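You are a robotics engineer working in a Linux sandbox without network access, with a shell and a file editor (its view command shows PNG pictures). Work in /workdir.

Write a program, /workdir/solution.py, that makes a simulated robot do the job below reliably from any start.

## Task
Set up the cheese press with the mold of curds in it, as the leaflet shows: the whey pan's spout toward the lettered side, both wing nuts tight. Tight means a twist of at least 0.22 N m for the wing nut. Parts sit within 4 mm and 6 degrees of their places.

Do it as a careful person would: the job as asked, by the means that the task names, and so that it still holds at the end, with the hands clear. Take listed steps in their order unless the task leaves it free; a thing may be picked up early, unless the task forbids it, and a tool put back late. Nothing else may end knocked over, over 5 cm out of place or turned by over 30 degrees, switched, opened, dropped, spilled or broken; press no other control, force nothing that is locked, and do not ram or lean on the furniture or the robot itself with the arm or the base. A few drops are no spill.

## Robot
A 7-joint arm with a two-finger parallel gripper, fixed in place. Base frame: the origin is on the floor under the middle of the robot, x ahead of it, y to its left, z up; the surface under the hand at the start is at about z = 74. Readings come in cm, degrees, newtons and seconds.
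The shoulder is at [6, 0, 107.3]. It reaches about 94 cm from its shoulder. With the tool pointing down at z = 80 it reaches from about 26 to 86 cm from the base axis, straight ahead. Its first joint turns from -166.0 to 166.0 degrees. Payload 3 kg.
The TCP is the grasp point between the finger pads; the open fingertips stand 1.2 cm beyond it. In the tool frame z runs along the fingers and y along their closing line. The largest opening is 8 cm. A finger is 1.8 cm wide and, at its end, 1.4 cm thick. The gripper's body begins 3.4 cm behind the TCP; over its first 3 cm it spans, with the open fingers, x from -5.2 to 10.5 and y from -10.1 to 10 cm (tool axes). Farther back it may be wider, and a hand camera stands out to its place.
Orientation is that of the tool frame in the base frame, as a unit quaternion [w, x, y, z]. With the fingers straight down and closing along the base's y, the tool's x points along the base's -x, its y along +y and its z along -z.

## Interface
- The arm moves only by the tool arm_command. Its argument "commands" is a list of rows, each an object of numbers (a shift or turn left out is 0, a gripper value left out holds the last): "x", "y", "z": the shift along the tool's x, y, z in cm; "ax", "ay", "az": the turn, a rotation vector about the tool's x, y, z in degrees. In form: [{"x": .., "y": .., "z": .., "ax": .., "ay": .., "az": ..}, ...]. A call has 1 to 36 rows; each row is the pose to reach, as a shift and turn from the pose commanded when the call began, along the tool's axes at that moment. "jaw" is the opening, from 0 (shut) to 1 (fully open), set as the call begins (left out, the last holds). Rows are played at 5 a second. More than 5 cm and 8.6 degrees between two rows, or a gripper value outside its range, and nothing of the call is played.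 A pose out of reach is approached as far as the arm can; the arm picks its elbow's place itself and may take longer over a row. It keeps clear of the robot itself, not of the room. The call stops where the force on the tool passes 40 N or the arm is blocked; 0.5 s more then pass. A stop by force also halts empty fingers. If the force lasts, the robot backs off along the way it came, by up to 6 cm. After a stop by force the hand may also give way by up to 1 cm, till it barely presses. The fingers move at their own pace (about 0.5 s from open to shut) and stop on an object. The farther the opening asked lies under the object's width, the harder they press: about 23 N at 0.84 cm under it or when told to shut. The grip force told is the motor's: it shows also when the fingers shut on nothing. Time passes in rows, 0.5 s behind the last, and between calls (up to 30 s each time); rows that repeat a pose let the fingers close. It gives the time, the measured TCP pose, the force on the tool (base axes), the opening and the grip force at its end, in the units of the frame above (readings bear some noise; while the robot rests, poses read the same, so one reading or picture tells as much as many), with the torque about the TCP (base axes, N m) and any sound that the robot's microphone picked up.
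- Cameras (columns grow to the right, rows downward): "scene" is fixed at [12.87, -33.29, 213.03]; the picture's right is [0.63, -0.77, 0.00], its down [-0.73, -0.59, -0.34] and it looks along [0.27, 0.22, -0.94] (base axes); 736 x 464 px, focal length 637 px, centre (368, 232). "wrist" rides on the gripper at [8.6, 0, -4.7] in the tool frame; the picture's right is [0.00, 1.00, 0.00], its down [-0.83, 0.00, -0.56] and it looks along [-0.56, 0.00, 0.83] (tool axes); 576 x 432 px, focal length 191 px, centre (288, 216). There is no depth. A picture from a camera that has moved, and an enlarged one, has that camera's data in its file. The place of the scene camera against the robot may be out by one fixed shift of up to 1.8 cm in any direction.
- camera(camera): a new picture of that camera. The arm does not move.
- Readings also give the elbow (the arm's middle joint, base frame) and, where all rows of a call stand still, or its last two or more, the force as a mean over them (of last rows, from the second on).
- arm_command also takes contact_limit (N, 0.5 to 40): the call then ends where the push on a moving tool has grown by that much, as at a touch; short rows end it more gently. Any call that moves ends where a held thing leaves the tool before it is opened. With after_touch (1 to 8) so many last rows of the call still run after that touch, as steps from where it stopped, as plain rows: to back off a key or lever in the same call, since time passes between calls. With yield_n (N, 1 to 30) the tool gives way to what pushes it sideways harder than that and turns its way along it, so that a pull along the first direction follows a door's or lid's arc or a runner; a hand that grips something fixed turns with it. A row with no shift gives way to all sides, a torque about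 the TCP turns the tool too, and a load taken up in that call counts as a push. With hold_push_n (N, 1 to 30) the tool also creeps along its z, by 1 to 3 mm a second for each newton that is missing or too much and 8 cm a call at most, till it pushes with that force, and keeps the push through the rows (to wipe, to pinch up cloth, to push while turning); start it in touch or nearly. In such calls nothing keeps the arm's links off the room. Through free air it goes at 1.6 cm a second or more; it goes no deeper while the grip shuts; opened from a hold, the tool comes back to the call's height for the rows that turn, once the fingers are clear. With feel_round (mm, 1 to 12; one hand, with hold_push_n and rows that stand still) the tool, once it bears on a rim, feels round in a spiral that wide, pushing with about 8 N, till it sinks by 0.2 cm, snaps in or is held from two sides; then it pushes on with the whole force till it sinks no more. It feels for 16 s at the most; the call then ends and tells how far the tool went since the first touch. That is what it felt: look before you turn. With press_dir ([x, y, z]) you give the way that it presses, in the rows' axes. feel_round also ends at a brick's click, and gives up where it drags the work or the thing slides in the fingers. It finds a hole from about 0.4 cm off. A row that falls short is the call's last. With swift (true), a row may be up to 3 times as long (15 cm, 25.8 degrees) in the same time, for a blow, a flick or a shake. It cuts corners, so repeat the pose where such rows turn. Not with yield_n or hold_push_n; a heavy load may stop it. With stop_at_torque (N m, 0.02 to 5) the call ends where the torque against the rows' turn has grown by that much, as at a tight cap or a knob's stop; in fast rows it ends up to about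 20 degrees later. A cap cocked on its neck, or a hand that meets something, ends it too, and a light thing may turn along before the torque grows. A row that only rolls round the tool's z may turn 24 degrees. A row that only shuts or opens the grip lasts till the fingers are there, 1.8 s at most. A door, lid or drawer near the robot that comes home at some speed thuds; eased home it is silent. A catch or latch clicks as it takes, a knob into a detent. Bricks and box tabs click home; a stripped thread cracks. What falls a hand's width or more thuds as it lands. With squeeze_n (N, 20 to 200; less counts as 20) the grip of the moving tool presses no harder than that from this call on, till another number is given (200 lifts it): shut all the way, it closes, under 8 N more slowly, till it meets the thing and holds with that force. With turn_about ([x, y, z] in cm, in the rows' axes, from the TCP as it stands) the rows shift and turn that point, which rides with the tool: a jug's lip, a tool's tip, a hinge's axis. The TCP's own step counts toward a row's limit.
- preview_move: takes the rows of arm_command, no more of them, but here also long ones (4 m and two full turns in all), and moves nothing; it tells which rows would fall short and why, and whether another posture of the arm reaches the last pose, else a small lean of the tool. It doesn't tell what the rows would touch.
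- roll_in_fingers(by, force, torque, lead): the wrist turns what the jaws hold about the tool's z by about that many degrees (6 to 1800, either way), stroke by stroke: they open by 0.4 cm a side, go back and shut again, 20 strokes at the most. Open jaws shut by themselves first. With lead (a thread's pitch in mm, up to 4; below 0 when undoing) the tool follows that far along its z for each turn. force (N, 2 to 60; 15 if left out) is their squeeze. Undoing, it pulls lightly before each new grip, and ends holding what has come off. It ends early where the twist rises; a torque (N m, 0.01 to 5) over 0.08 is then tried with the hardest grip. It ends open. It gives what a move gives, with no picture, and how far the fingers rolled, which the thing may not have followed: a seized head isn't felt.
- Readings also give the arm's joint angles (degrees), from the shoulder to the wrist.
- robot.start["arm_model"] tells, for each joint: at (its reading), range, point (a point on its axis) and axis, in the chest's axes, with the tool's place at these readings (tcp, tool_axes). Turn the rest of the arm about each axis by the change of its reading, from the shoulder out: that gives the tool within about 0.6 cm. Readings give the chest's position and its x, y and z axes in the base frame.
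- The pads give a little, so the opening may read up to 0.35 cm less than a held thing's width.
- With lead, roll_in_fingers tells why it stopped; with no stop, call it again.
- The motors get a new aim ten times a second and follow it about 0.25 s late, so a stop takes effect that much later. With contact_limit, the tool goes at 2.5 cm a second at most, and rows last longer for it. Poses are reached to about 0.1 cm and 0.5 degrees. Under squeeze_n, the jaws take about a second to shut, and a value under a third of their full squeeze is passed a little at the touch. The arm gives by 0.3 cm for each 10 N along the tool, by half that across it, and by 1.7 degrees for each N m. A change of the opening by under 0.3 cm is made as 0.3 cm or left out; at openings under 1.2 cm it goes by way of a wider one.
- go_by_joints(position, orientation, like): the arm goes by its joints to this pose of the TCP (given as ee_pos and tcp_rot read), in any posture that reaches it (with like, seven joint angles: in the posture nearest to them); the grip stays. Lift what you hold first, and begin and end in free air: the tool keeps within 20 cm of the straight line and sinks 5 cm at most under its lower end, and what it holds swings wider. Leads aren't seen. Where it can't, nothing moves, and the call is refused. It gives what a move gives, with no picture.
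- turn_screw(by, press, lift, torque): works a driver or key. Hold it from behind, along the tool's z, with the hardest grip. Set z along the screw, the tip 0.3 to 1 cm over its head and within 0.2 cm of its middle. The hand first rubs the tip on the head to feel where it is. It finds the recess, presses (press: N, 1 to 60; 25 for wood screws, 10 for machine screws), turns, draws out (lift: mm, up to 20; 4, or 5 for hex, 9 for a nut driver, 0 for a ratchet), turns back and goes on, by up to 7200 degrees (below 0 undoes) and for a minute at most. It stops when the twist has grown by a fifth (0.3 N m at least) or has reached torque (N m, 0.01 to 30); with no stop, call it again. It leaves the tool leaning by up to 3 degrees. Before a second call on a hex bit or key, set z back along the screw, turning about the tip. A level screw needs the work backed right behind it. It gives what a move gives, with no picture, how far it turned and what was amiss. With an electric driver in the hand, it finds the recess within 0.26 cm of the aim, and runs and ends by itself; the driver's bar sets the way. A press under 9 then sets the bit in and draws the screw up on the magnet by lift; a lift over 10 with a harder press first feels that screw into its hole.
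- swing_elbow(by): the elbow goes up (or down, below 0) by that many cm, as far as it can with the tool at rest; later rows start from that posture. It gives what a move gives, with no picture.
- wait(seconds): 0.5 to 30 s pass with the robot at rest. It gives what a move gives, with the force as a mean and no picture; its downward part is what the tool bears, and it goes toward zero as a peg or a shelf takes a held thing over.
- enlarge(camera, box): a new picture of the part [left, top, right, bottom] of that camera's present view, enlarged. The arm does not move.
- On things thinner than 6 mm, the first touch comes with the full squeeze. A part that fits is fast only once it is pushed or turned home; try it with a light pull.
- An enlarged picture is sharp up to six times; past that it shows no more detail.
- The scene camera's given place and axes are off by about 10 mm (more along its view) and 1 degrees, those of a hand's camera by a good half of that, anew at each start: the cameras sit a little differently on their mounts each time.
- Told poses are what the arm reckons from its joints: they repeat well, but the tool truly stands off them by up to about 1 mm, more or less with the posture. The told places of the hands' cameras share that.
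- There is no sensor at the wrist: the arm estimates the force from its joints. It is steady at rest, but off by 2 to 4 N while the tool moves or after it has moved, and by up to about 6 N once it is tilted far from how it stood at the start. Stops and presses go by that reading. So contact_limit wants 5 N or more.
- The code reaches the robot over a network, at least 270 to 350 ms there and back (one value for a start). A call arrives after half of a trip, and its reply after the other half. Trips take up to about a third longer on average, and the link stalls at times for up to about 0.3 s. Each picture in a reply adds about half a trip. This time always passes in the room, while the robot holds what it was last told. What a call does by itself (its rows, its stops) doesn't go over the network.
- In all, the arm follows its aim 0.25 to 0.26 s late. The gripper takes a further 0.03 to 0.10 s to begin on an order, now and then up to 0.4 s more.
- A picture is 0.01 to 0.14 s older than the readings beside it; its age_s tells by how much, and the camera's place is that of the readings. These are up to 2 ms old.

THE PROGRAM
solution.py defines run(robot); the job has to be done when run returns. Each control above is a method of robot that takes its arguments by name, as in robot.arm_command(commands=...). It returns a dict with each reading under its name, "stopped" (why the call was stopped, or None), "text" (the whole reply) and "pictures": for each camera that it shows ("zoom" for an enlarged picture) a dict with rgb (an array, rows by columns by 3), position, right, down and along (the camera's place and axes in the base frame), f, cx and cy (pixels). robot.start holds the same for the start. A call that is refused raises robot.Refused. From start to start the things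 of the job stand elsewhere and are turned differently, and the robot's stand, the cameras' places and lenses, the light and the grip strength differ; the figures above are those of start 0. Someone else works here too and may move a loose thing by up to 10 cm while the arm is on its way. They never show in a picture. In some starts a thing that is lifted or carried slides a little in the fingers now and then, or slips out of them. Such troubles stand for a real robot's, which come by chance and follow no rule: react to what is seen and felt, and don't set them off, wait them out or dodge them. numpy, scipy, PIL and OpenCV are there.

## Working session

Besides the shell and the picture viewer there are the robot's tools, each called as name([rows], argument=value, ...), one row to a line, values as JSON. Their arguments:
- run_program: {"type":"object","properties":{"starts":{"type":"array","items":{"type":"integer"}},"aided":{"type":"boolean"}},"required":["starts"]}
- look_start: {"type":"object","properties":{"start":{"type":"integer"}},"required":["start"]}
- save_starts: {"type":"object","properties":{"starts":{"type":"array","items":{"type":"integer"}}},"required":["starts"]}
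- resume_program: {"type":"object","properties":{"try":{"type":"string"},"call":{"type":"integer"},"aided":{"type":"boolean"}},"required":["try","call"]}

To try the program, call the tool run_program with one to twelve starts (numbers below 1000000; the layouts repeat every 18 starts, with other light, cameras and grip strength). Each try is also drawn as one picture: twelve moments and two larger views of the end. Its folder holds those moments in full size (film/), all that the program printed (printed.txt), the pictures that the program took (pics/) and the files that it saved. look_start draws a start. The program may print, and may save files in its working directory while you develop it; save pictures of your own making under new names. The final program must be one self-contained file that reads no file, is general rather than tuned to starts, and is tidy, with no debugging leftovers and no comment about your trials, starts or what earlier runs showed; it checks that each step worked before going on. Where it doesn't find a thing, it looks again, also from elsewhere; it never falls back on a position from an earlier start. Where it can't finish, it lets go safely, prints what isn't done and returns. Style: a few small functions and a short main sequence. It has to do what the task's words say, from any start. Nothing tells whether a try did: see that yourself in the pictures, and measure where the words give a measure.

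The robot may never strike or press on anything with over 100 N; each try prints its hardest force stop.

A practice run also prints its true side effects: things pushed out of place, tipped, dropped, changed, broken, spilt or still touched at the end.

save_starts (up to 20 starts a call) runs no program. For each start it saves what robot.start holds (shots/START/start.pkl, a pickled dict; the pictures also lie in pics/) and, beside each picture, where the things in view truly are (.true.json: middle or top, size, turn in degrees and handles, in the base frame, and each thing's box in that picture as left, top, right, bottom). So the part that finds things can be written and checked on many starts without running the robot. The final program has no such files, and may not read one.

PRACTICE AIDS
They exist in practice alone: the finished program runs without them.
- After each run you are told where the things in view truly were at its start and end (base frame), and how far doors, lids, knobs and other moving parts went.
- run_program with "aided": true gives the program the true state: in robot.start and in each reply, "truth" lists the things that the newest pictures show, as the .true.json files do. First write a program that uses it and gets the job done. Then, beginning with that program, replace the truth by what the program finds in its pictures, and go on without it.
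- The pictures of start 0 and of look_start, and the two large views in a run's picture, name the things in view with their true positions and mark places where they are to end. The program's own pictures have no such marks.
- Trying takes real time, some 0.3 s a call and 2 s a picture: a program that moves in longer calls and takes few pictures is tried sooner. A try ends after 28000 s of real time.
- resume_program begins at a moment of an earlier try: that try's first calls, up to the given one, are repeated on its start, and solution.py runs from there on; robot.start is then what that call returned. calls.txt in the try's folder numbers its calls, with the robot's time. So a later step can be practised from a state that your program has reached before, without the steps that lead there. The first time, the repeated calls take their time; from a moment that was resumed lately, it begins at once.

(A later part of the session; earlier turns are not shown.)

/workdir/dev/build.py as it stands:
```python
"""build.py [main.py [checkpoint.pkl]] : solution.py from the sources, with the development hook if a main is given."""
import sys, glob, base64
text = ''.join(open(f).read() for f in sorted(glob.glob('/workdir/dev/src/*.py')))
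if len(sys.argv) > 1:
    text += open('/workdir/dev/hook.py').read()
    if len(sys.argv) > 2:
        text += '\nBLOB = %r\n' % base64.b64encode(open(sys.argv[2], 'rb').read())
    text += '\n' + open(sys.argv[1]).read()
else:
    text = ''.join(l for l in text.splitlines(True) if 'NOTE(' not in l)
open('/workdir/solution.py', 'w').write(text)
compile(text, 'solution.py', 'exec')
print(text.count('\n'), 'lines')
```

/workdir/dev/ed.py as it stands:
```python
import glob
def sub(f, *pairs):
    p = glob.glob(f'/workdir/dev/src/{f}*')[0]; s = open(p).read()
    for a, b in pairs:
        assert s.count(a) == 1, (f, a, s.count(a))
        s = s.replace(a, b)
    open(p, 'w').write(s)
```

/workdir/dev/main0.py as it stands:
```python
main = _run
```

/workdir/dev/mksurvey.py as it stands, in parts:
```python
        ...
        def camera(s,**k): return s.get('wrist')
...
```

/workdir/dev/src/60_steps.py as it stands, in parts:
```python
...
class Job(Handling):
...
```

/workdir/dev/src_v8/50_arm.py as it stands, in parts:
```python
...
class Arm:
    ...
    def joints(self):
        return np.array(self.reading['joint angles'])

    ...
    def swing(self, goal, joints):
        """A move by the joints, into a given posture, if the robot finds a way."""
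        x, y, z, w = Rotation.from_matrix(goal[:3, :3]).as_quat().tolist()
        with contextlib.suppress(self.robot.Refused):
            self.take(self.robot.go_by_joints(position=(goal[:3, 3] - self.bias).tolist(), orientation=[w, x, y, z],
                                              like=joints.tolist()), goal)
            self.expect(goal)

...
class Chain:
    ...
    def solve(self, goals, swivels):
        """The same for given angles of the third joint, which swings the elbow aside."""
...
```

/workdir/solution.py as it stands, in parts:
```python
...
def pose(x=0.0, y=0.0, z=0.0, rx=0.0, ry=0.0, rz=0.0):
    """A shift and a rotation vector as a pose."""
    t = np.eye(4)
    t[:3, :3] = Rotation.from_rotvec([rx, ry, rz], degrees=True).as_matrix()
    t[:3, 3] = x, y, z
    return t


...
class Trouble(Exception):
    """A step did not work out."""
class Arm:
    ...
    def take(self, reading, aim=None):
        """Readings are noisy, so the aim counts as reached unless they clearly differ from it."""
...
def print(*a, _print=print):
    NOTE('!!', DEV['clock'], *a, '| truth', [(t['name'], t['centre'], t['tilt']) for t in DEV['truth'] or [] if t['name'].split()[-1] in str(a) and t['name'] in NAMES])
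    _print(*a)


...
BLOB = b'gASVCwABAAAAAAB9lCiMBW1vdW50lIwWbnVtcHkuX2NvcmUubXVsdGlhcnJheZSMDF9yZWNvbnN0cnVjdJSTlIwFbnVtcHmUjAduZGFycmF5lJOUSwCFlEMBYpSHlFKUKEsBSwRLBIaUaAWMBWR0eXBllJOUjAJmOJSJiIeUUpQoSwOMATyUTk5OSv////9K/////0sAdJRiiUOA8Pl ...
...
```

```bash
cd /workdir; sed -n 1,75p runs/057_start111/log.txt | cut -c1-220; python3 dev/build.py dev/main0.py; cp -r dev/src dev/src_v9
```

```text
   #1 1140s wai 0  {'seconds': 0.5} -> [29.2  35.36 98.7 ] F [-2.6 -1.2  2.4] M [ 0.    0.01 -0.21] w 4.56 15.6 -164  
   #3 1146s arm 20 [  0.     0.     0.08   0.     0.   219.88] {'stop_at_torque': 0.5} -> [29.3  35.21 98.54] F [ 3.5 -6.6  2.1] M [ 0.05  0.03 -0.16] w 4.56 16.0 [ 41 -17  14 152  19  42  45]  
   #4 1148s arm 2 [0. 0. 0. 0. 0. 0.] {'jaw': 0.85} -> [29.3  35.21 98.52] F [ 0.9 -0.7  2.7] M [ 0.04  0.04 -0.14] w 6.75 0.1 45  
 fit p2 wing nut q 0.32 at [28.99 35.65 96.58] tilt 0.0 moved [0.08 0.02 0.05 0.   0.   0.37] err [-0.11  0.15  1.08] -20.7 true tilt 22
   #6 1151s arm 2 [0. 0. 0. 0. 0. 0.] {'jaw': 0.0} -> [29.3  35.22 98.53] F [ 0.5 -1.1  2.8] M [ 0.06  0.04 -0.06] w 4.56 19.8 45  
   #7 1154s arm 12 [   0.      0.      0.      0.      0.   -220.49]  -> [29.3  35.63 98.77] F [-1.2  9.2  2.7] M [ 0.21 -0.06 -0.29] w 4.65 21.5 [  72  -17  -17  152    5   39 -166]  
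!! 1154.0 Again a wing nut is not on its rod | truth [('wing nut', [29.0, 35.6, 97.9], 5), ('wing nut', [14.0, 47.3, 97.1], 0)]
> recover 
   #8 1155s arm 2 [0. 0. 0. 0. 0. 0.] {'jaw': 0.0} -> [29.3  35.63 98.77] F [-1.2  9.2  2.7] M [ 0.22 -0.06 -0.29] w 4.62 20.7 -166  
> park
   #9 1158s arm 3 [ 0.32 -1.04 -6.24  0.    0.    0.  ]  -> [ 29.27  35.44 104.96] F [-0.1 -0.9  2. ] M [ 0.07  0.05 -0.17] w 4.62 20.7 -163  
   #10 1166s arm 36 [ 13.69  26.51  -3.54  -5.4   13.62 170.25]  -> [ 56.3   22.19 104.75] F [ 0.2 -0.8  0. ] M [ 0.01  0.04 -0.16] w 4.56 19.0 [ 39   2 -16 120   1  58 -23]  
   #11 1167s arm 2 [-0.27 -0.07 -0.2   0.19 -0.17  1.52]  -> [ 56.49  22.39 104.96] F [ 0.  -2.   1.3] M [ 0.13  0.07 -0.04] w 4.56 19.7 -21  
   #12 1168s go_ 0   -> [ 56.54  22.35 104.94] F [-0.7 -1.3 -1. ] M [ 0.2   0.01 -0.08] w 4.56 19.3 [ 39   2 -16 119   0  59 -21]  
   #13 1170s go_ 0   -> [ 56.54  22.36 104.95] F [-0.7 -1.4 -1.1] M [ 0.2   0.01 -0.08] w 4.56 19.0 [ 39   2 -16 119   0  59 -21]  
   #14 1171s go_ 0   -> [ 56.54  22.36 104.95] F [-0.7 -1.4 -1.1] M [ 0.22  0.01 -0.08] w 4.56 18.9 [ 39   2 -16 119   0  59 -21]  
   #15 1173s go_ 0   -> [ 56.54  22.36 104.95] F [-0.7 -1.3 -1. ] M [ 0.2   0.01 -0.07] w 4.56 19.7 [ 39   2 -16 119   0  59 -21]  
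   #16 1184s arm 36 [ 0.  -0.  26.5  0.   0.  -0. ] {'contact_limit': 12} -> [56.5  22.35 78.4 ] F [ 0.4 -1.4  1.5] M [ 0.19  0.21 -0.06] w 4.56 19.2 [ 35  30 -10 125  12  25 -30]  
   #17 1187s arm 7 [-0.  -0.   2.5  0.   0.  -0. ] {'contact_limit': 7} -> [56.54 22.38 76.53] F [-0.4 -2.4  1.5] M [ 0.19  0.01 -0.08] w 4.56 18.8 -30 stopped in row 7: TOUCH; the commanded pose now lies on the  
   #18 1188s arm 2 [0. 0. 0. 0. 0. 0.] {'jaw': 0.85} -> [56.54 22.39 76.53] F [ 0.1 -2.2  0.7] M [ 0.17  0.01 -0.08] w 6.78 0.0 -30  
   #19 1189s arm 2 [0. 0. 0. 0. 0. 0.] {'jaw': 0.85} -> [56.54 22.39 76.53] F [ 0.  -2.2  0.7] M [ 0.17  0.   -0.07] w 6.78 0.0 -30  
   #20 1192s arm 10 [ -0.02   0.05 -27.18  -0.     0.    -0.  ]  -> [ 56.54  22.39 103.7 ] F [-0.2 -1.7  2.2] M [ 0.05  0.01 -0.04] w 6.78 0.1 [ 37   3 -13 120   1  57 -22]  
> reach wing nut g0 seat cost 0.1 sw 0
   #21 1193s arm 2 [ 0.03 -0.03  0.01  0.11  0.04 -0.  ]  -> [ 56.55  22.39 103.68] F [-0.2 -1.7  2.3] M [ 0.05  0.02 -0.05] w 6.78 0.2 -22  
   #22 1195s go_ 0   -> [ 56.55  22.39 103.68] F [-0.2 -1.6  2.3] M [ 0.05  0.01 -0.04] w 6.78 0.2 [ 37   3 -13 120   1  57 -22]  
   #23 1196s go_ 0   -> [ 56.55  22.39 103.68] F [-0.2 -1.7  2.3] M [ 0.05  0.01 -0.04] w 6.78 0.1 [ 37   3 -13 120   1  57 -22]  
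   #24 1198s go_ 0   -> [ 56.55  22.39 103.68] F [-0.3 -1.6  2.3] M [ 0.04  0.   -0.05] w 6.78 0.0 [ 37   3 -13 120   1  57 -22]  
   #25 1199s go_ 0   -> [ 56.55  22.39 103.68] F [-0.2 -1.7  2.3] M [ 0.05  0.02 -0.04] w 6.78 0.0 [ 37   3 -13 120   1  57 -22]  
   #26 1200s arm 2 [0. 0. 0. 0. 0. 0.] {'jaw': 0.85} -> [ 56.55  22.39 103.68] F [-0.2 -1.7  2.2] M [ 0.05  0.03 -0.05] w 6.78 0.0 -22  
 fit p3 wing nut q 0.89 at [56.16 22.91 74.  ] tilt 0.0 moved [ 0.02  0.01  0.    0.   -0.   -0.02] err [-0.04  0.11  0.  ] -1.2 true tilt 0
   #28 1210s arm 36 [-0.14  0.42 21.76  0.25  0.05 -7.82] {'contact_limit': 12} -> [56.34 22.78 81.96] F [ 0.8 -0.6  1.7] M [ 0.03  0.09 -0.02] w 6.78 0.1 [ 33  25  -8 127   7  28 -33]  
 fit p4 wing nut q 0.88 at [56.17 22.95 74.  ] tilt 0.0 moved [ 0.01 -0.04  0.    0.    0.    0.79] err [-0.03  0.15  0.  ] -0.5 true tilt 0
   #30 1213s arm 8 [-0.1   0.09  3.52 -0.29  0.13 -1.11] {'contact_limit': 12} -> [56.31 22.87 78.41] F [-0.6 -1.2  1.7] M [-0.01  0.03 -0.03] w 6.78 0.0 [ 32  30  -6 125   8  25 -34]  
   #31 1215s arm 6 [ 0.  -0.   2.5 -0.   0.   0. ] {'contact_limit': 8} -> [56.36 22.87 75.9 ] F [-1.1 -1.9  1. ] M [ 0.32 -0.02  0.06] w 6.78 0.1 -36  
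   #32 1217s arm 2 [0. 0. 0. 0. 0. 0.] {'jaw': 0.0, 'squeeze_n': 20} -> [56.35 22.87 75.9 ] F [-1.  -1.7  1.1] M [ 0.28 -0.02  0.08] w 4.68 19.2 -36  
   #33 1219s arm 3 [ 0.  0. -3.  0. -0. -0.]  -> [56.28 22.92 78.94] F [-0.3  0.8  0. ] M [-0.04  0.17  0.06] w 4.68 19.0 -35  
 fit p5 wing nut q 0.47 at [56.13 22.97 76.98] tilt 0.06 moved [ 0.01  0.05  0.02  0.01  0.05 -0.14] err [0.03 0.07 0.28] -0.3 true tilt 4
 fit p5 wing nut q 0.93 at [55.92 23.04 77.  ] tilt 3.53 moved [ 0.34  0.12 -0.3  -3.42  0.9   0.41] err [-0.18  0.14  0.3 ] -0.9 true tilt 4
   #35 1222s arm 10 [  0.1    0.05 -26.07  -0.     0.     0.  ]  -> [ 56.29  22.85 105.01] F [-0.5 -0.9 -0.4] M [-0.05 -0.03 -0.18] w 4.68 19.1 [ 33   2  -9 119   1  59 -30]  
   #36 1226s arm 13 [ 5.55 29.02  0.08  0.08 -0.23 17.29]  -> [ 29.6   35.62 104.96] F [ 0.4 -1.6  0.1] M [ 0.19  0.19 -0.01] w 4.68 18.4 [ 49 -20   7 143   3  57  18]  
 fit p6 wing nut q 0.92 at [ 29.26  35.81 103.09] tilt 3.48 moved [-0.06  0.06 -0.03 -0.14 -0.14 -0.07] err [-0.14  0.21  0.29] -0.1 true tilt 4
 fit p6 wing nut q 0.94 at [ 29.29  35.85 103.06] tilt 3.69 moved [ 0.19  0.06 -0.15 -0.34 -0.13 -0.41] err [-0.11  0.25  0.26] 0.2 true tilt 4
 fit p7 cheese press q 0.43 at [21.82 41.41 74.  ] tilt 0.0 moved [-0.11  0.03  0.    0.    0.   -0.55] err [ 0.27 -0.2   0.  ] 0.2 true tilt 0
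 fit p8 cheese press q 0.45 at [21.43 41.75 74.  ] tilt 0.0 moved [ 0.09 -0.06  0.    0.    0.   -0.21] err [-0.12  0.15  0.  ] 0.2 true tilt 0
 fit p9 cheese press q 0.85 at [21.43 41.73 74.  ] tilt 0.0 moved [ 0.02 -0.02  0.    0.    0.   -0.01] err [-0.12  0.12  0.  ] 0.2 true tilt 0
> start_nut 
   #41 1230s arm 8 [ 0.23  0.39  3.95  3.43 -0.58 -1.52] {'contact_limit': 12} -> [ 29.22  35.73 101.04] F [ 0.3 -0.1 -0.1] M [ 0.05  0.14 -0.19] w 4.68 19.2 [ 48 -16  10 146  -1  51  20]  
   #42 1232s arm 1 [0.   0.   0.   0.   0.   0.95]  -> [ 29.22  35.74 101.04] F [-0.6 -0.1  0.2] M [ 0.06 -0.02 -0.12] w 4.68 19.1 21  
 fit p10 other q 0.99 at [28.99 35.99 97.13] tilt 0.0 moved [-0.01  0.   -0.    0.    0.    0.  ]
   #44 1235s arm 10 [   0.      0.      0.      0.      0.   -180.09]  -> [ 29.23  35.76 101.06] F [-0.6 -0.6 -0.8] M [ 0.15 -0.07 -0.08] w 4.68 18.4 [  70  -16  -12  145   -9   52 -152]  
 fit p11 other q 1.0 at [28.93 35.62 97.13] tilt 0.0 moved [-0.03 -0.02 -0.    0.    0.    0.  ]
 fit p12 wing nut q 0.96 at [29.39 35.57 99.15] tilt 7.08 moved [-0.03  0.02  0.01  0.2  -0.1  -0.14] err [-0.01 -0.23  0.45] -0.9 true tilt 8
 fit p12 wing nut q 0.98 at [29.36 35.55 99.13] tilt 7.09 moved [-0.06  0.02  0.02  0.16  2.5  -0.39] err [-0.04 -0.25  0.43] -0.6 true tilt 8
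   #47 1238s arm 3 [-0.18 -0.16  1.45  7.01 -0.92  0.06] {'contact_limit': 12} -> [29.1  35.67 99.59] F [ 0.1 -0.7  0.5] M [0.05 0.16 0.04] w 4.68 19.3 -160  
   #48 1240s arm 4 [ 0.01  0.08  1.3   0.   -0.   -0.  ] {'contact_limit': 7} -> [29.06 35.66 98.49] F [-0.7 -1.   1.6] M [ 0.04 -0.01 -0.05] w 4.68 18.9 -160 stopped in row 4: TOUCH; the commanded pose now lies on the  
seat wing nut -0.09
   #49 1244s arm 20 [  0.     0.     0.08   0.     0.   219.55] {'stop_at_torque': 0.5} -> [29.28 35.73 98.45] F [ 5.2 -0.7  2.9] M [ 0.2   0.05 -0.08] w 4.68 18.9 [ 42 -14  14 148  10  45  51]  
   #50 1246s arm 2 [0. 0. 0. 0. 0. 0.] {'jaw': 0.85} -> [29.29 35.73 98.45] F [-0.6 -0.8  1.6] M [ 0.    0.07 -0.36] w 6.78 0.0 51  
 fit p13 wing nut q 0.92 at [29.09 35.97 96.5 ] tilt 0.0 moved [-0.04 -0.23 -0.15  0.    0.    0.  ] err [-0.01  0.17  0.1 ] 0.5 true tilt 0
== checkpoint start_nut10 call 51 clock 1246.2 real 114
> run_down 
> turn_nut 
 fit p14 wing nut q 0.92 at [29.1  35.97 96.49] tilt 0.0 moved [ 0.   -0.02 -0.01  0.    0.    0.05] err [0.   0.17 0.09] 0.5 true tilt 0
   #53 1249s arm 4 [  0.    0.    0.    0.    0.  -65.7]  -> [29.09 35.74 98.37] F [ 0.1 -1.5  1.7] M [ 0.24  0.11 -0.27] w 6.78 0.0 -13  
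   #54 1250s arm 1 [-0.13  0.11  0.02  3.48  1.32 -0.19]  -> [29.01 35.93 98.38] F [-0.4 -1.3  0.6] M [ 0.04 -0.05 -0.07] w 6.78 0.1 -8  
   #55 1252s arm 2 [0. 0. 0. 0. 0. 0.] {'jaw': 0.38} -> [29.01 35.92 98.38] F [-0.4 -1.4  0.7] M [ 0.04 -0.04 -0.07] w 2.97 0.1 -8  
   #56 1254s arm 7 [ 0.    0.    0.02  0.    0.   65.77] {'stop_at_torque': 0.5} -> [29.04 35.89 98.37] F [ 1.4 -2.4  0.4] M [ 0.19  0.1  -0.23] w 2.97 0.1 56  
   #57 1256s arm 2 [0. 0. 0. 0. 0. 0.] {'jaw': 0.85} -> [29.04 35.89 98.37] F [ 0.3 -1.7  0.5] M [ 0.2   0.11 -0.26] w 6.78 0.1 56  
twist 0.03 96.49
> turn_nut 
 fit p15 wing nut q 0.92 at [29.14 35.96 96.49] tilt 0.0 moved [ 0.02 -0.03  0.    0.    0.   -0.65] err [0.04 0.16 0.09] 0.1 true tilt 0
   #59 1260s arm 11 [   0.      0.      0.      0.      0.   -201.64]  -> [29.01 35.88 98.35] F [-0.5 -0.5  1.3] M [-0.01 -0.14 -0.29] w 6.78 0.0 [  64  -14   -6  148   -2   46 -141]  
   #60 1260s arm 1 [ 0.22  0.05 -0.05  0.26 -0.07  0.19]  -> [29.2  35.88 98.39] F [-1.6 -1.4  0.4] M [ 0.08 -0.24 -0.17] w 6.78 0.1 -140  
   #61 1262s arm 2 [0. 0. 0. 0. 0. 0.] {'jaw': 0.38} -> [29.23 35.9  98.46] F [ 0.  -2.6  0.9] M [ 0.26  0.09 -0.19] w 2.97 0.1 -140  
   #62 1267s arm 18 [  0.     0.     0.07   0.     0.   201.83] {'stop_at_torque': 0.5} -> [29.28 35.89 98.31] F [-0.5 -0.8 -0.1] M [-0.32 -0.26 -0.22] w 3.0 0.2 [ 41 -14  16 148   5  46  56]  
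1771 lines
```

```bash
cd /workdir/dev && python3 - <<'EOF'
from ed import sub
sub('50',
('''        return self.take(self.robot.arm_command(commands=rows, **options), self.at @ pose(*steps[-1]))
''', '''        try:
            return self.take(self.robot.arm_command(commands=rows, **options), self.at @ pose(*steps[-1]))
        except self.robot.Refused as refusal:
            raise Trouble(f'a move was refused ({refusal})') from None
'''))
EOF
python3 build.py && cd .. && grep -n "NOTE\|open(\|pickle\|truth\|DEV" solution.py; python3 -m pyflakes solution.py 2>&1 | head; awk 'length>120' solution.py; grep -n "print(" solution.py; cp -r dev/src/* dev/src_v9/; md5sum solution.py
```

```text
1596 lines
python3.13: No module named pyflakes
1570:                print(f'Again: {trouble}.')
1593:        print('The press is set up and both wing nuts are tight.')
1595:        print(f'Not done: {trouble}.')
84b5f40ef29a8c823857e903fffe817b  solution.py
```

```bash
cd /workdir && python3 - <<'EOF'
import ast, re, collections
src = open('solution.py').read(); tree = ast.parse(src)
words = collections.Counter(re.findall(r'[A-Za-z_]\w*', src))
defs = set()
for n in ast.walk(tree):
    if isinstance(n, (ast.FunctionDef, ast.ClassDef)): defs.add(n.name)
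    if isinstance(n, ast.Name) and isinstance(n.ctx, ast.Store): defs.add(n.id)
    if isinstance(n, ast.alias): defs.add((n.asname or n.name).split('.')[0])
    if isinstance(n, ast.Attribute) and isinstance(n.ctx, ast.Store): defs.add(n.attr)
print('used once:', [d for d in defs if words[d] < 2])
for f in ast.walk(tree):
    if isinstance(f, ast.FunctionDef):
        st = {n.id for n in ast.walk(f) if isinstance(n, ast.Name) and isinstance(n.ctx, ast.Store)} | {a.arg for a in f.args.args}
        ld = {n.id for n in ast.walk(f) if isinstance(n, ast.Name) and isinstance(n.ctx, ast.Load)}
        if un := st - ld - {'_', 'self'}: print(f.name, 'unused', un)
print(sorted(((f.end_lineno - f.lineno + 1, f.name) for f in ast.walk(tree) if isinstance(f, ast.FunctionDef)), reverse=True)[:8])
EOF
```

```text
used once: ['run']
explain unused {'cover'}
[(43, 'fit'), (27, 'search'), (23, 'park'), (21, 'plan'), (21, 'best_stance'), (20, 'put'), (20, 'guesses'), (20, 'calibrate')]
```

run_program(starts=[134,135,136,137,138,139,140,141,142,143,144,145], aided=false)

```text
start 134: the program ran to its end; ended at 1215 s after 553 calls; force stops 0; side effects: none; picture: runs/058_start134/film.png
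truly, at the start (base frame, cm): cheese press middle [42.5, 28.3, 85.5], turned 138.0 degrees; whey pan middle [16.0, 43.9, 75.0], turned -85.0 degrees; cheese mold middle [63.0, 11.2, 78.1], turned 154.0 degrees; follower disc middle [71.0, -7.0, 75.6], turned -139.0 degrees; pusher block middle [51.9, 62.3, 76.2], turned 58.0 degrees; pressure bar middle [27.4, 55.7, 74.9], turned 137.0 degrees; press spring middle [76.2, 15.0, 75.7], turned 178.0 degrees; press spring middle [59.3, 31.1, 75.7], turned -139.0 degrees; top bar middle [39.6, 57.1, 74.8], turned -46.0 degrees; wing nut middle [59.2, 21.6, 75.2], turned -125.0 degrees; wing nut middle [55.4, -1.8, 75.2], turned -68.0 degrees
truly, at the end (base frame, cm): cheese press middle [42.5, 28.3, 85.5], turned 138.0 degrees; whey pan middle [43.8, 29.8, 78.4], turned 138.0 degrees; cheese mold middle [42.7, 28.5, 81.8], turned 112.0 degrees; follower disc middle [42.8, 28.6, 84.8], turned -61.0 degrees; pusher block middle [42.8, 28.7, 86.7], turned 61.0 degrees; pressure bar middle [42.7, 28.6, 89.8], turned 138.0 degrees; press spring middle [49.8, 22.3, 92.4], turned -164.0 degrees; press spring middle [35.6, 34.8, 92.4], turned -120.0 degrees; top bar middle [42.7, 28.5, 94.9], turned -42.0 degrees; wing nut middle [35.6, 34.8, 96.9], turned 47.0 degrees; wing nut middle [49.7, 22.1, 96.9], turned -69.0 degrees
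The press is set up and both wing nuts are tight.

start 135: the program ran to its end; ended at 474 s after 252 calls; force stops 0; side effects: none; picture: runs/058_start135/film.png
truly, at the start (base frame, cm): cheese press middle [55.6, -3.8, 85.5], turned 51.0 degrees; whey pan middle [45.0, 22.5, 75.0], turned -84.0 degrees; cheese mold middle [38.7, -31.6, 78.1], turned -151.0 degrees; follower disc middle [58.4, -31.6, 75.6], turned -80.0 degrees; pusher block middle [43.7, 38.1, 76.2], turned 134.0 degrees; pressure bar middle [60.0, 27.7, 74.9], turned -92.0 degrees; press spring middle [35.8, -19.2, 75.7], turned -19.0 degrees; press spring middle [51.9, -44.5, 75.7], turned 22.0 degrees; top bar middle [68.5, 25.3, 74.8], turned 101.0 degrees; wing nut middle [78.8, 8.1, 75.2], turned 42.0 degrees; wing nut middle [68.2, -29.1, 75.2], turned -78.0 degrees
truly, at the end (base frame, cm): cheese press middle [55.6, -3.8, 85.5], turned 51.0 degrees; whey pan middle [57.1, -5.1, 78.4], turned 51.0 degrees; cheese mold middle [55.8, -4.0, 81.9], turned -115.0 degrees; follower disc middle [55.9, -4.0, 84.8], turned -41.0 degrees; pusher block middle [43.7, 38.1, 76.2], turned 134.0 degrees; pressure bar middle [60.0, 27.7, 74.9], turned -92.0 degrees; press spring middle [35.8, -19.2, 75.7], turned -19.0 degrees; press spring middle [51.9, -44.5, 75.7], turned 22.0 degrees; top bar middle [68.5, 25.3, 74.8], turned 101.0 degrees; wing nut middle [78.8, 8.1, 75.2], turned 42.0 degrees; wing nut middle [68.2, -29.1, 75.2], turned -78.0 degrees
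Again: the arm did not arrive (stopped in row 10: the held thing left the tool; the commanded pose is now the measured one).
Again: the elbow does not swing into place.
Again: the elbow does not swing into place.
Again: the elbow does not swing into place.
Again: the elbow does not swing into place.
Again: the elbow does not swing into place.
Again: the elbow does not swing into place.
Again: the elbow does not swing into place.
Again: the elbow does not swing into place.
Again: the elbow does not swing into place.
Again: the elbow does not swing into place.
Again: the elbow does not swing into place.
Again: the elbow does not swing into place.
Again: the elbow does not swing into place.
Again: the elbow does not swing into place.
Again: the elbow does not swing into place.
Again: the elbow does not swing into place.
Not done: the pusher block is not in its place.

start 136: the program ran to its end; ended at 977 s after 499 calls; force stops 0; side effects: none; picture: runs/058_start136/film.png
truly, at the start (base frame, cm): cheese press middle [59.4, 1.7, 85.5], turned -106.0 degrees; whey pan middle [53.6, 35.0, 75.0], turned 139.0 degrees; cheese mold middle [53.4, -30.8, 78.1], turned -32.0 degrees; follower disc middle [75.8, -41.7, 75.6], turned 156.0 degrees; pusher block middle [88.1, 28.1, 76.2], turned -16.0 degrees; pressure bar middle [71.1, 40.4, 74.9], turned 92.0 degrees; press spring middle [79.7, -28.9, 75.7], turned 111.0 degrees; press spring middle [77.2, -7.3, 75.7], turned 132.0 degrees; top bar middle [85.2, 7.7, 74.8], turned -124.0 degrees; wing nut middle [56.4, -48.6, 75.2], turned 110.0 degrees; wing nut middle [51.8, -18.6, 75.2], turned 117.0 degrees
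truly, at the end (base frame, cm): cheese press middle [59.4, 1.7, 85.5], turned -106.0 degrees; whey pan middle [57.7, 2.1, 78.4], turned -106.0 degrees; cheese mold middle [59.2, 1.8, 81.9], turned 27.0 degrees; follower disc middle [59.3, 1.8, 84.8], turned 80.0 degrees; pusher block middle [59.1, 1.8, 86.8], turned -32.0 degrees; pressure bar middle [71.6, 48.2, 74.9], turned 80.0 degrees; press spring middle [79.7, -28.9, 75.7], turned 111.0 degrees; press spring middle [77.2, -7.3, 75.7], turned 132.0 degrees; top bar middle [85.2, 7.7, 74.8], turned -124.0 degrees; wing nut middle [56.4, -48.6, 75.2], turned 110.0 degrees; wing nut middle [51.8, -18.6, 75.2], turned 117.0 degrees; enamel jug middle [101.3, 51.0, 82.5], turned -99.0 degrees; bowl middle [102.2, 32.0, 77.1], turned -88.0 degrees
Again: the follower disc is not where it was.
Again: the follower disc is not where it was.
Again: the follower disc is not where it was.
Again: the arm did not arrive (stopped in row 5: the force on the tool changed by as much as was asked; the commanded pose now lies on the row's line, as far along as the tool got).
Again: the arm did not arrive (stopped in row 5: the force on the tool changed by as much as was asked; the commanded pose now lies on the row's line, as far along as the tool got).
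Again: the arm did not arrive (stopped in row 5: the force on the tool changed by as much as was asked; the commanded pose now lies on the row's line, as far along as the tool got).
Again: the pressure bar is not where it was.
Again: the elbow does not swing into place.
Again: the elbow does not swing into place.
Again: the elbow does not swing into place.
Again: the elbow does not swing into place.
Again: the elbow does not swing into place.
Again: the elbow does not swing into place.
Again: the elbow does not swing into place.
Again: the elbow does not swing into place.
Again: the elbow does not swing into place.
Again: the elbow does not swing into place.
Again: the elbow does not swing into place.
Not done: the pressure bar is not in its place.

start 137: the program ran to its end; ended at 1428 s after 661 calls; force stops 0; side effects: none; picture: runs/058_start137/film.png
truly, at the start (base frame, cm): cheese press middle [45.1, 50.7, 85.5], turned -144.0 degrees; whey pan middle [18.3, 58.5, 75.0], turned -101.0 degrees; cheese mold middle [52.6, 31.4, 78.1], turned -147.0 degrees; follower disc middle [60.8, 9.2, 75.6], turned -36.0 degrees; pusher block middle [8.9, 71.7, 76.2], turned 66.0 degrees; pressure bar middle [21.3, 78.8, 74.9], turned -48.0 degrees; press spring middle [66.6, 23.9, 75.7], turned 178.0 degrees; press spring middle [63.1, 42.4, 75.7], turned 119.0 degrees; top bar middle [34.5, 75.4, 74.8], turned -49.0 degrees; wing nut middle [33.5, 64.7, 75.2], turned 8.0 degrees; wing nut middle [68.4, 46.5, 75.2], turned 140.0 degrees
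truly, at the end (base frame, cm): cheese press middle [45.1, 50.7, 85.5], turned -145.0 degrees; whey pan middle [44.0, 52.2, 78.4], turned -145.0 degrees; cheese mold middle [45.0, 50.9, 81.8], turned -126.0 degrees; follower disc middle [45.0, 51.0, 84.8], turned 2.0 degrees; pusher block middle [45.0, 51.0, 86.7], turned 26.0 degrees; pressure bar middle [44.9, 50.9, 89.8], turned 36.0 degrees; press spring middle [37.3, 45.5, 92.4], turned -166.0 degrees; top bar middle [45.0, 51.0, 94.9], turned 36.0 degrees; wing nut middle [37.2, 45.4, 96.9], turned 51.0 degrees; wing nut middle [52.7, 56.4, 96.9], turned 136.0 degrees
Again: the spring is not between the fingers.
Again: the arm did not arrive (stopped in row 10: the held thing left the tool; the commanded pose is now the measured one).
Again: the wing nut is not in the fingers as it was.
Again: the arm did not arrive (stopped in row 8: the held thing left the tool; the commanded pose is now the measured one).
The press is set up and both wing nuts are tight.

start 138: the program ran to its end; ended at 1185 s after 575 calls; force stops 0; side effects: none; picture: runs/058_start138/film.png
truly, at the start (base frame, cm): cheese press middle [34.8, 45.7, 85.5], turned -133.0 degrees; whey pan middle [13.4, 57.4, 75.0], turned -167.0 degrees; cheese mold middle [47.5, 23.9, 78.1], turned -86.0 degrees; follower disc middle [57.8, 6.8, 75.6], turned -37.0 degrees; pusher block middle [2.3, 71.3, 76.2], turned 71.0 degrees; pressure bar middle [23.2, 72.9, 74.9], turned -46.0 degrees; press spring middle [55.1, 32.8, 75.7], turned 77.0 degrees; press spring middle [46.6, 41.0, 75.7], turned -156.0 degrees; top bar middle [48.0, 65.5, 74.8], turned 135.0 degrees; wing nut middle [36.6, 29.8, 75.2], turned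 -123.0 degrees; wing nut middle [53.3, 44.9, 75.2], turned 155.0 degrees
truly, at the end (base frame, cm): cheese press middle [34.8, 45.7, 85.5], turned -133.0 degrees; whey pan middle [33.4, 46.9, 78.4], turned -133.0 degrees; cheese mold middle [34.6, 45.9, 81.8], turned -54.0 degrees; follower disc middle [34.6, 46.0, 84.8], turned 11.0 degrees; pusher block middle [34.7, 46.1, 86.7], turned 29.0 degrees; pressure bar middle [34.6, 45.9, 89.8], turned -132.0 degrees; press spring middle [41.0, 53.0, 92.4], turned 93.0 degrees; top bar middle [34.6, 46.0, 94.9], turned 47.0 degrees; wing nut middle [41.0, 52.8, 96.9], turned 57.0 degrees; wing nut middle [28.1, 38.9, 96.9], turned -89.0 degrees
Again: the spring is not where it was.
The press is set up and both wing nuts are tight.

start 139: the program ran to its end; ended at 1261 s after 590 calls; force stops 0; side effects: none; picture: runs/058_start139/film.png
truly, at the start (base frame, cm): cheese press middle [47.2, 1.0, 85.5], turned -87.0 degrees; whey pan middle [42.0, 28.0, 75.0], turned -6.0 degrees; cheese mold middle [37.5, -23.9, 78.1], turned -121.0 degrees; follower disc middle [51.2, -43.2, 75.6], turned 68.0 degrees; pusher block middle [64.7, 24.7, 76.2], turned -112.0 degrees; pressure bar middle [55.6, 28.0, 74.9], turned -90.0 degrees; press spring middle [63.5, -2.3, 75.7], turned 110.0 degrees; press spring middle [61.6, -24.9, 75.7], turned -109.0 degrees; top bar middle [53.7, 49.7, 74.8], turned 7.0 degrees; wing nut middle [61.1, -20.0, 75.2], turned 11.0 degrees; wing nut middle [55.0, -28.9, 75.2], turned -85.0 degrees
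truly, at the end (base frame, cm): cheese press middle [47.2, 1.0, 85.5], turned -87.0 degrees; whey pan middle [45.3, 0.9, 78.4], turned -87.0 degrees; cheese mold middle [47.0, 0.9, 81.8], turned -38.0 degrees; follower disc middle [47.1, 0.9, 84.8], turned 146.0 degrees; pusher block middle [47.2, 1.0, 86.7], turned -135.0 degrees; pressure bar middle [47.0, 1.0, 89.8], turned -87.0 degrees; press spring middle [47.5, -8.5, 92.4], turned -106.0 degrees; top bar middle [47.1, 1.2, 94.9], turned 93.0 degrees; wing nut middle [47.5, -8.5, 96.9], turned 70.0 degrees; wing nut middle [46.4, 10.5, 96.9], turned 12.0 degrees
Again: the arm did not arrive (stopped in row 4: the held thing left the tool; the commanded pose is now the measured one).
The press is set up and both wing nuts are tight.

start 140: the program ran to its end; ended at 1289 s after 611 calls; force stops 0; side effects: none; picture: runs/058_start140/film.png
truly, at the start (base frame, cm): cheese press middle [45.9, 6.1, 85.5], turned 174.0 degrees; whey pan middle [39.4, 26.6, 75.0], turned -86.0 degrees; cheese mold middle [43.7, -20.5, 78.1], turned -5.0 degrees; follower disc middle [57.9, -40.8, 75.6], turned 117.0 degrees; pusher block middle [34.7, 45.5, 76.2], turned 157.0 degrees; pressure bar middle [53.1, 34.5, 74.9], turned -81.0 degrees; press spring middle [45.6, -32.6, 75.7], turned -111.0 degrees; press spring middle [40.9, -9.7, 75.7], turned 162.0 degrees; top bar middle [67.5, 36.2, 74.8], turned -116.0 degrees; wing nut middle [56.4, -8.0, 75.2], turned -143.0 degrees; wing nut middle [54.5, -15.2, 75.2], turned -23.0 degrees; leaflet middle [71.8, -9.9, 87.3], turned -92.0 degrees
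truly, at the end (base frame, cm): cheese press middle [45.9, 6.1, 85.5], turned 174.0 degrees; whey pan middle [46.0, 7.9, 78.4], turned 174.0 degrees; cheese mold middle [45.9, 6.3, 81.8], turned 34.0 degrees; follower disc middle [46.0, 6.4, 84.8], turned 160.0 degrees; pusher block middle [46.0, 6.3, 86.7], turned 106.0 degrees; pressure bar middle [45.9, 6.2, 89.8], turned 174.0 degrees; press spring middle [55.2, 5.3, 92.4], turned -72.0 degrees; press spring middle [36.5, 7.3, 92.4], turned 151.0 degrees; top bar middle [45.9, 6.2, 94.9], turned 174.0 degrees; wing nut middle [36.4, 7.3, 96.9], turned 100.0 degrees; wing nut middle [55.3, 5.3, 96.9], turned 2.0 degrees
Again: the whey pan is not between the fingers.
Again: the arm did not arrive (stopped in row 10: the held thing left the tool; the commanded pose is now the measured one).
Again: the arm did not arrive (stopped in row 3: the held thing left the tool; the commanded pose is now the measured one).
The press is set up and both wing nuts are tight.

start 141: the program ran to its end; ended at 1237 s after 558 calls; force stops 0; side effects: none; picture: runs/058_start141/film.png
truly, at the start (base frame, cm): cheese press middle [40.2, 34.8, 85.5], turned -47.0 degrees; whey pan middle [17.6, 48.9, 75.0], turned -119.0 degrees; cheese mold middle [51.2, 12.8, 78.1], turned 32.0 degrees; follower disc middle [77.9, 10.3, 75.6], turned -175.0 degrees; pusher block middle [28.6, 57.6, 76.2], turned -75.0 degrees; pressure bar middle [25.8, 76.1, 74.9], turned 52.0 degrees; press spring middle [57.0, 46.0, 75.7], turned -143.0 degrees; press spring middle [61.5, 20.2, 75.7], turned -64.0 degrees; top bar middle [44.6, 67.6, 74.8], turned 147.0 degrees; wing nut middle [63.3, 31.9, 75.2],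 turned -135.0 degrees; wing nut middle [70.0, 23.3, 75.2], turned 108.0 degrees
truly, at the end (base frame, cm): cheese press middle [40.2, 34.8, 85.5], turned -47.0 degrees; whey pan middle [38.9, 33.5, 78.4], turned -47.0 degrees; cheese mold middle [40.0, 34.7, 81.8], turned 90.0 degrees; follower disc middle [40.1, 34.8, 84.8], turned -119.0 degrees; pusher block middle [40.2, 34.8, 86.7], turned -95.0 degrees; pressure bar middle [40.1, 34.7, 89.8], turned -47.0 degrees; press spring middle [33.8, 41.6, 92.4], turned -130.0 degrees; press spring middle [46.5, 27.9, 92.4], turned -20.0 degrees; top bar middle [40.0, 34.8, 94.9], turned 132.0 degrees; wing nut middle [46.5, 27.7, 96.9], turned -60.0 degrees; wing nut middle [33.6, 41.6, 96.9], turned -129.0 degrees
The press is set up and both wing nuts are tight.

start 142: the program ran to its end; ended at 1935 s after 1066 calls; force stops 0; side effects: none; picture: runs/058_start142/film.png
truly, at the start (base frame, cm): cheese press middle [41.7, 34.3, 85.5], turned 25.0 degrees; whey pan middle [23.9, 48.7, 75.0], turned -68.0 degrees; cheese mold middle [54.3, 15.4, 78.1], turned -35.0 degrees; follower disc middle [68.3, 0.4, 75.6], turned -163.0 degrees; pusher block middle [13.3, 63.3, 76.2], turned 134.0 degrees; pressure bar middle [43.9, 75.9, 74.9], turned 140.0 degrees; press spring middle [62.4, 8.2, 75.7], turned -42.0 degrees; press spring middle [54.2, 49.8, 75.7], turned 137.0 degrees; top bar middle [40.7, 65.0, 74.8], turned -48.0 degrees; wing nut middle [65.9, 24.7, 75.2], turned 107.0 degrees; wing nut middle [70.3, 14.9, 75.2], turned 56.0 degrees
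truly, at the end (base frame, cm): cheese press middle [41.7, 34.3, 85.5], turned 25.0 degrees; whey pan middle [42.9, 32.9, 78.8], turned 26.0 degrees; cheese mold middle [17.9, 48.0, 78.1], turned 34.0 degrees; follower disc middle [68.3, 0.4, 75.6], turned -163.0 degrees; pusher block middle [13.3, 63.3, 76.2], turned 134.0 degrees; pressure bar middle [43.9, 75.9, 74.9], turned 140.0 degrees; press spring middle [62.4, 8.2, 75.7], turned -42.0 degrees; press spring middle [54.2, 49.8, 75.7], turned 137.0 degrees; top bar middle [40.7, 65.0, 74.8], turned -48.0 degrees; wing nut middle [65.9, 24.7, 75.2], turned 107.0 degrees; wing nut middle [70.3, 14.9, 75.2], turned 56.0 degrees
Again: the mold does not go into its place.
Again: the mold does not go into its place.
Again: the mold does not go into its place.
Again: the mold does not go into its place.
Again: the mold does not go into its place.
Again: the mold does not go into its place.
Again: the mold does not go into its place.
Again: the mold does not go into its place.
Again: the mold does not go into its place.
Again: the mold does not go into its place.
Again: the mold does not go into its place.
Again: the mold does not go into its place.
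Again: the mold does not go into its place.
Again: the mold does not go into its place.
Again: the mold does not go into its place.
Again: the mold does not go into its place.
Not done: the mold is not in its place.

start 143: the program ran to its end; ended at 1174 s after 531 calls; force stops 0; side effects: none; picture: runs/058_start143/film.png
truly, at the start (base frame, cm): cheese press middle [44.8, 3.9, 85.5], turned 92.0 degrees; whey pan middle [36.9, 28.8, 75.0], turned 76.0 degrees; cheese mold middle [57.8, -23.1, 78.1], turned 90.0 degrees; follower disc middle [52.7, -44.7, 75.6], turned -94.0 degrees; pusher block middle [47.7, 41.8, 76.2], turned 112.0 degrees; pressure bar middle [71.6, 15.8, 74.9], turned 11.0 degrees; press spring middle [66.8, -15.8, 75.7], turned 80.0 degrees; press spring middle [67.0, -30.3, 75.7], turned 41.0 degrees; top bar middle [60.3, 31.1, 74.8], turned -13.0 degrees; wing nut middle [38.5, -25.8, 75.2], turned 85.0 degrees; wing nut middle [39.7, -44.8, 75.2], turned -167.0 degrees
truly, at the end (base frame, cm): cheese press middle [44.8, 3.9, 85.5], turned 91.0 degrees; whey pan middle [46.7, 3.9, 78.4], turned 91.0 degrees; cheese mold middle [45.1, 3.8, 81.8], turned 152.0 degrees; follower disc middle [45.2, 3.9, 84.8], turned -18.0 degrees; pusher block middle [45.2, 3.9, 86.7], turned 84.0 degrees; pressure bar middle [45.0, 3.9, 89.8], turned -88.0 degrees; top bar middle [45.0, 3.8, 94.9], turned 92.0 degrees; wing nut middle [45.3, -5.6, 96.9], turned 169.0 degrees; wing nut middle [44.8, 13.4, 96.9], turned -81.0 degrees
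The press is set up and both wing nuts are tight.

start 144: the program ran to its end; ended at 1203 s after 549 calls; force stops 0; side effects: none; picture: runs/058_start144/film.png
truly, at the start (base frame, cm): cheese press middle [47.3, 4.0, 85.5], turned -90.0 degrees; whey pan middle [39.8, 31.8, 75.0], turned 33.0 degrees; cheese mold middle [41.9, -18.3, 78.1], turned -29.0 degrees; follower disc middle [40.5, -40.3, 75.6], turned 78.0 degrees; pusher block middle [45.0, 49.0, 76.2], turned 13.0 degrees; pressure bar middle [54.6, 34.6, 74.9], turned -88.0 degrees; press spring middle [34.7, -7.1, 75.7], turned 166.0 degrees; press spring middle [59.7, -9.7, 75.7], turned -70.0 degrees; top bar middle [62.1, 27.2, 74.8], turned -97.0 degrees; wing nut middle [61.0, -21.9, 75.2], turned 139.0 degrees; wing nut middle [58.8, -32.3, 75.2], turned -102.0 degrees; leaflet middle [80.7, -20.7, 87.3], turned -88.0 degrees
truly, at the end (base frame, cm): cheese press middle [47.3, 4.0, 85.5], turned -90.0 degrees; whey pan middle [45.4, 4.0, 78.4], turned -90.0 degrees; cheese mold middle [47.1, 3.9, 81.8], turned 18.0 degrees; follower disc middle [47.2, 3.9, 84.8], turned 153.0 degrees; pusher block middle [47.1, 3.9, 86.7], turned -32.0 degrees; pressure bar middle [46.9, 4.0, 89.8], turned -90.0 degrees; press spring middle [46.9, 13.3, 92.4], turned -40.0 degrees; top bar middle [46.9, 4.0, 94.9], turned -90.0 degrees; wing nut middle [47.0, -5.5, 96.9], turned -144.0 degrees; wing nut middle [47.0, 13.5, 96.9], turned -161.0 degrees
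The press is set up and both wing nuts are tight.

start 145: the program ran to its end; ended at 1235 s after 574 calls; force stops 1, the hardest at 51 N; side effects: none; picture: runs/058_start145/film.png
truly, at the start (base frame, cm): cheese press middle [36.8, 40.2, 85.5], turned 114.0 degrees; whey pan middle [8.3, 52.9, 75.0], turned -37.0 degrees; cheese mold middle [59.9, 2.0, 78.1], turned -78.0 degrees; follower disc middle [66.6, 23.0, 75.6], turned -134.0 degrees; pusher block middle [2.7, 70.4, 76.2], turned -10.0 degrees; pressure bar middle [14.6, 72.9, 74.9], turned 139.0 degrees; press spring middle [59.3, 31.2, 75.7], turned 116.0 degrees; press spring middle [78.1, 28.3, 75.7], turned 149.0 degrees; top bar middle [37.4, 67.0, 74.8], turned 149.0 degrees; wing nut middle [54.6, 50.8, 75.2], turned 83.0 degrees; wing nut middle [61.9, 37.0, 75.2], turned 87.0 degrees
truly, at the end (base frame, cm): cheese press middle [36.8, 40.2, 85.5], turned 114.0 degrees; whey pan middle [38.6, 41.0, 78.4], turned 113.0 degrees; cheese mold middle [37.0, 40.2, 81.8], turned 24.0 degrees; follower disc middle [37.0, 40.3, 84.8], turned -110.0 degrees; pusher block middle [37.0, 40.3, 86.7], turned -62.0 degrees; pressure bar middle [37.0, 40.2, 89.8], turned 114.0 degrees; press spring middle [33.2, 48.9, 92.4], turned 140.0 degrees; press spring middle [40.7, 31.7, 92.4], turned 173.0 degrees; top bar middle [36.9, 40.3, 94.9], turned 114.0 degrees; wing nut middle [33.2, 49.0, 96.9], turned 148.0 degrees; wing nut middle [40.8, 31.6, 96.9], turned -141.0 degrees
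Again: the mold is not in the fingers as it was.
Again: the mold is not where it was.
The press is set up and both wing nuts are tight.
```

```bash
cd /workdir && md5sum solution.py && ls runs/058_start135 && sed -n 150,200p runs/058_start135/calls.txt | cut -c1-260
```

```text
84b5f40ef29a8c823857e903fffe817b  solution.py
calls.txt
film
film.png
pics
printed.txt
solution.py
150 301.9 s camera
151 302.4 s enlarge
152 304.7 s arm_command
153 309.2 s arm_command
154 311.1 s go_by_joints
155 313.0 s go_by_joints
156 314.6 s go_by_joints
157 316.5 s go_by_joints
158 317.9 s arm_command
159 319.4 s arm_command
160 321.3 s go_by_joints
161 323.2 s go_by_joints
162 324.7 s go_by_joints
163 326.6 s go_by_joints
164 327.9 s arm_command
165 329.4 s arm_command
166 331.2 s go_by_joints
167 333.1 s go_by_joints
168 334.7 s go_by_joints
169 336.6 s go_by_joints
170 337.8 s arm_command
171 339.3 s arm_command
172 341.1 s go_by_joints
173 343.0 s go_by_joints
174 344.6 s go_by_joints
175 346.5 s go_by_joints
176 347.7 s arm_command
177 349.2 s arm_command
178 351.1 s go_by_joints
179 353.0 s go_by_joints
180 354.5 s go_by_joints
181 356.4 s go_by_joints
182 357.6 s arm_command
183 359.1 s arm_command
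184 361.0 s go_by_joints
185 362.9 s go_by_joints
186 364.4 s go_by_joints
187 366.3 s go_by_joints
188 367.6 s arm_command
189 369.0 s arm_command
190 370.9 s go_by_joints
191 372.8 s go_by_joints
192 374.3 s go_by_joints
193 376.2 s go_by_joints
194 377.5 s arm_command
195 378.9 s arm_command
196 380.9 s go_by_joints
197 382.8 s go_by_joints
198 384.3 s go_by_joints
199 386.2 s go_by_joints
200 387.4 s arm_command
```

View /workdir/runs/058_start135/film.png

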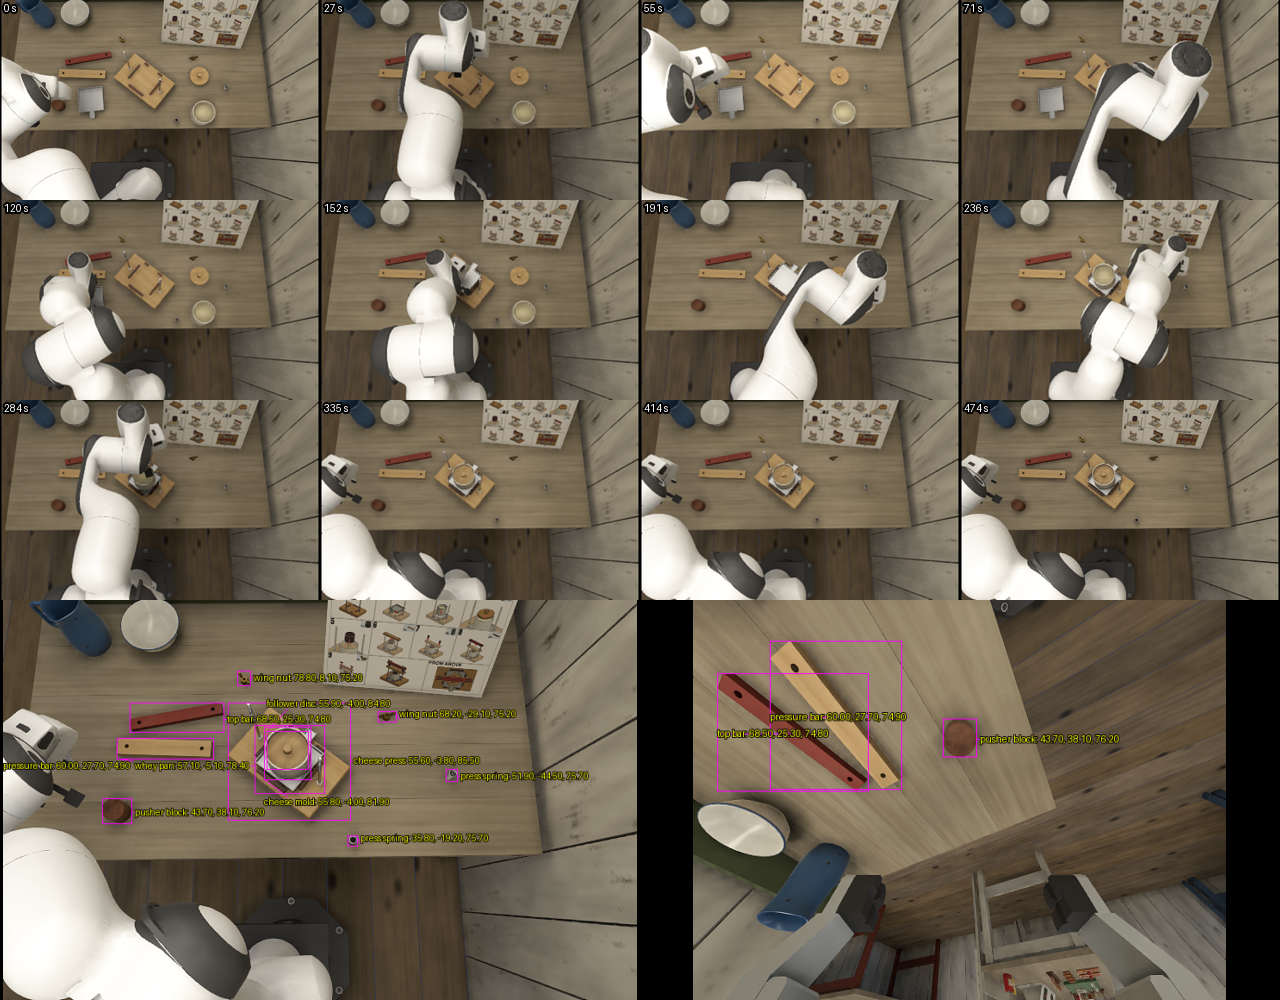

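```bash
cd /workdir && sed -n 1,400p runs/058_start136/calls.txt | awk '{printf "%s:%s ", $1, substr($4,1,3)}' | tail -c 900; echo; sed -n 400,440p runs/058_start136/calls.txt | awk '{printf "%s:%s ", $1, substr($4,1,3)}'; cat > dev/main20.py <<'EOF'
def main(robot):
    r = robot.wait(seconds=0.5)
    print(np.round(r['joint angles']), r['ee_pos'], r['elbow'])
    s = pickle.loads(base64.b64decode(BLOB))
    robot.start = {**r, **s['start'], 'pictures': robot.camera(camera='wrist')['pictures']}
    job = Job(robot); arm = job.arm
    at = arm.at
    for target in (arm.joints[2] - np.sign(arm.joints[2]) * 30, 0, -25, 25):
        want = job.chain.solve(at[None], [target])[0][0]
        arm.swing(at, want)
        print('want', want.round(), 'got', arm.joints.round(), arm.reading['text'][:150].replace('\n', ' '))
    for by in (3, 6, -3):
        r = robot.swing_elbow(by=by)
        print('swing', by, np.round(r['joint angles']), r['ee_pos'], r['elbow'])
EOF
python3 dev/build.py dev/main20.py runs/056_start111/cp_run_down9.pkl
```

```text
arm 289:go_ 290:cam 291:enl 292:enl 293:enl 294:enl 295:enl 296:enl 297:arm 298:cam 299:enl 300:enl 301:enl 302:enl 303:enl 304:enl 305:arm 306:go_ 307:cam 308:enl 309:enl 310:enl 311:enl 312:enl 313:enl 314:arm 315:arm 316:enl 317:arm 318:enl 319:arm 320:arm 321:arm 322:arm 323:enl 324:arm 325:arm 326:enl 327:enl 328:arm 329:cam 330:enl 331:arm 332:arm 333:arm 334:arm 335:cam 336:enl 337:arm 338:arm 339:arm 340:go_ 341:arm 342:enl 343:arm 344:enl 345:arm 346:arm 347:arm 348:arm 349:enl 350:arm 351:arm 352:go_ 353:enl 354:enl 355:arm 356:cam 357:enl 358:arm 359:arm 360:arm 361:arm 362:cam 363:enl 364:arm 365:arm 366:arm 367:arm 368:enl 369:arm 370:enl 371:arm 372:arm 373:arm 374:arm 375:arm 376:arm 377:enl 378:arm 379:enl 380:arm 381:arm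 382:arm 383:arm 384:arm 385:arm 386:enl 387:arm 388:enl 389:arm 390:arm 391:arm 392:arm 393:arm 394:arm 395:enl 396:arm 397:enl 398:arm 399:arm 400:arm 
400:arm 401:go_ 402:cam 403:enl 404:enl 405:enl 406:enl 407:enl 408:enl 409:arm 410:arm 411:arm 412:enl 413:arm 414:enl 415:arm 416:arm 417:arm 418:arm 419:arm 420:arm 421:arm 422:arm 423:go_ 424:arm 425:enl 426:arm 427:enl 428:arm 429:arm 430:arm 431:arm 432:cam 433:arm 434:go_ 435:go_ 436:go_ 437:go_ 438:arm 439:go_ 440:go_ 1789 lines
```

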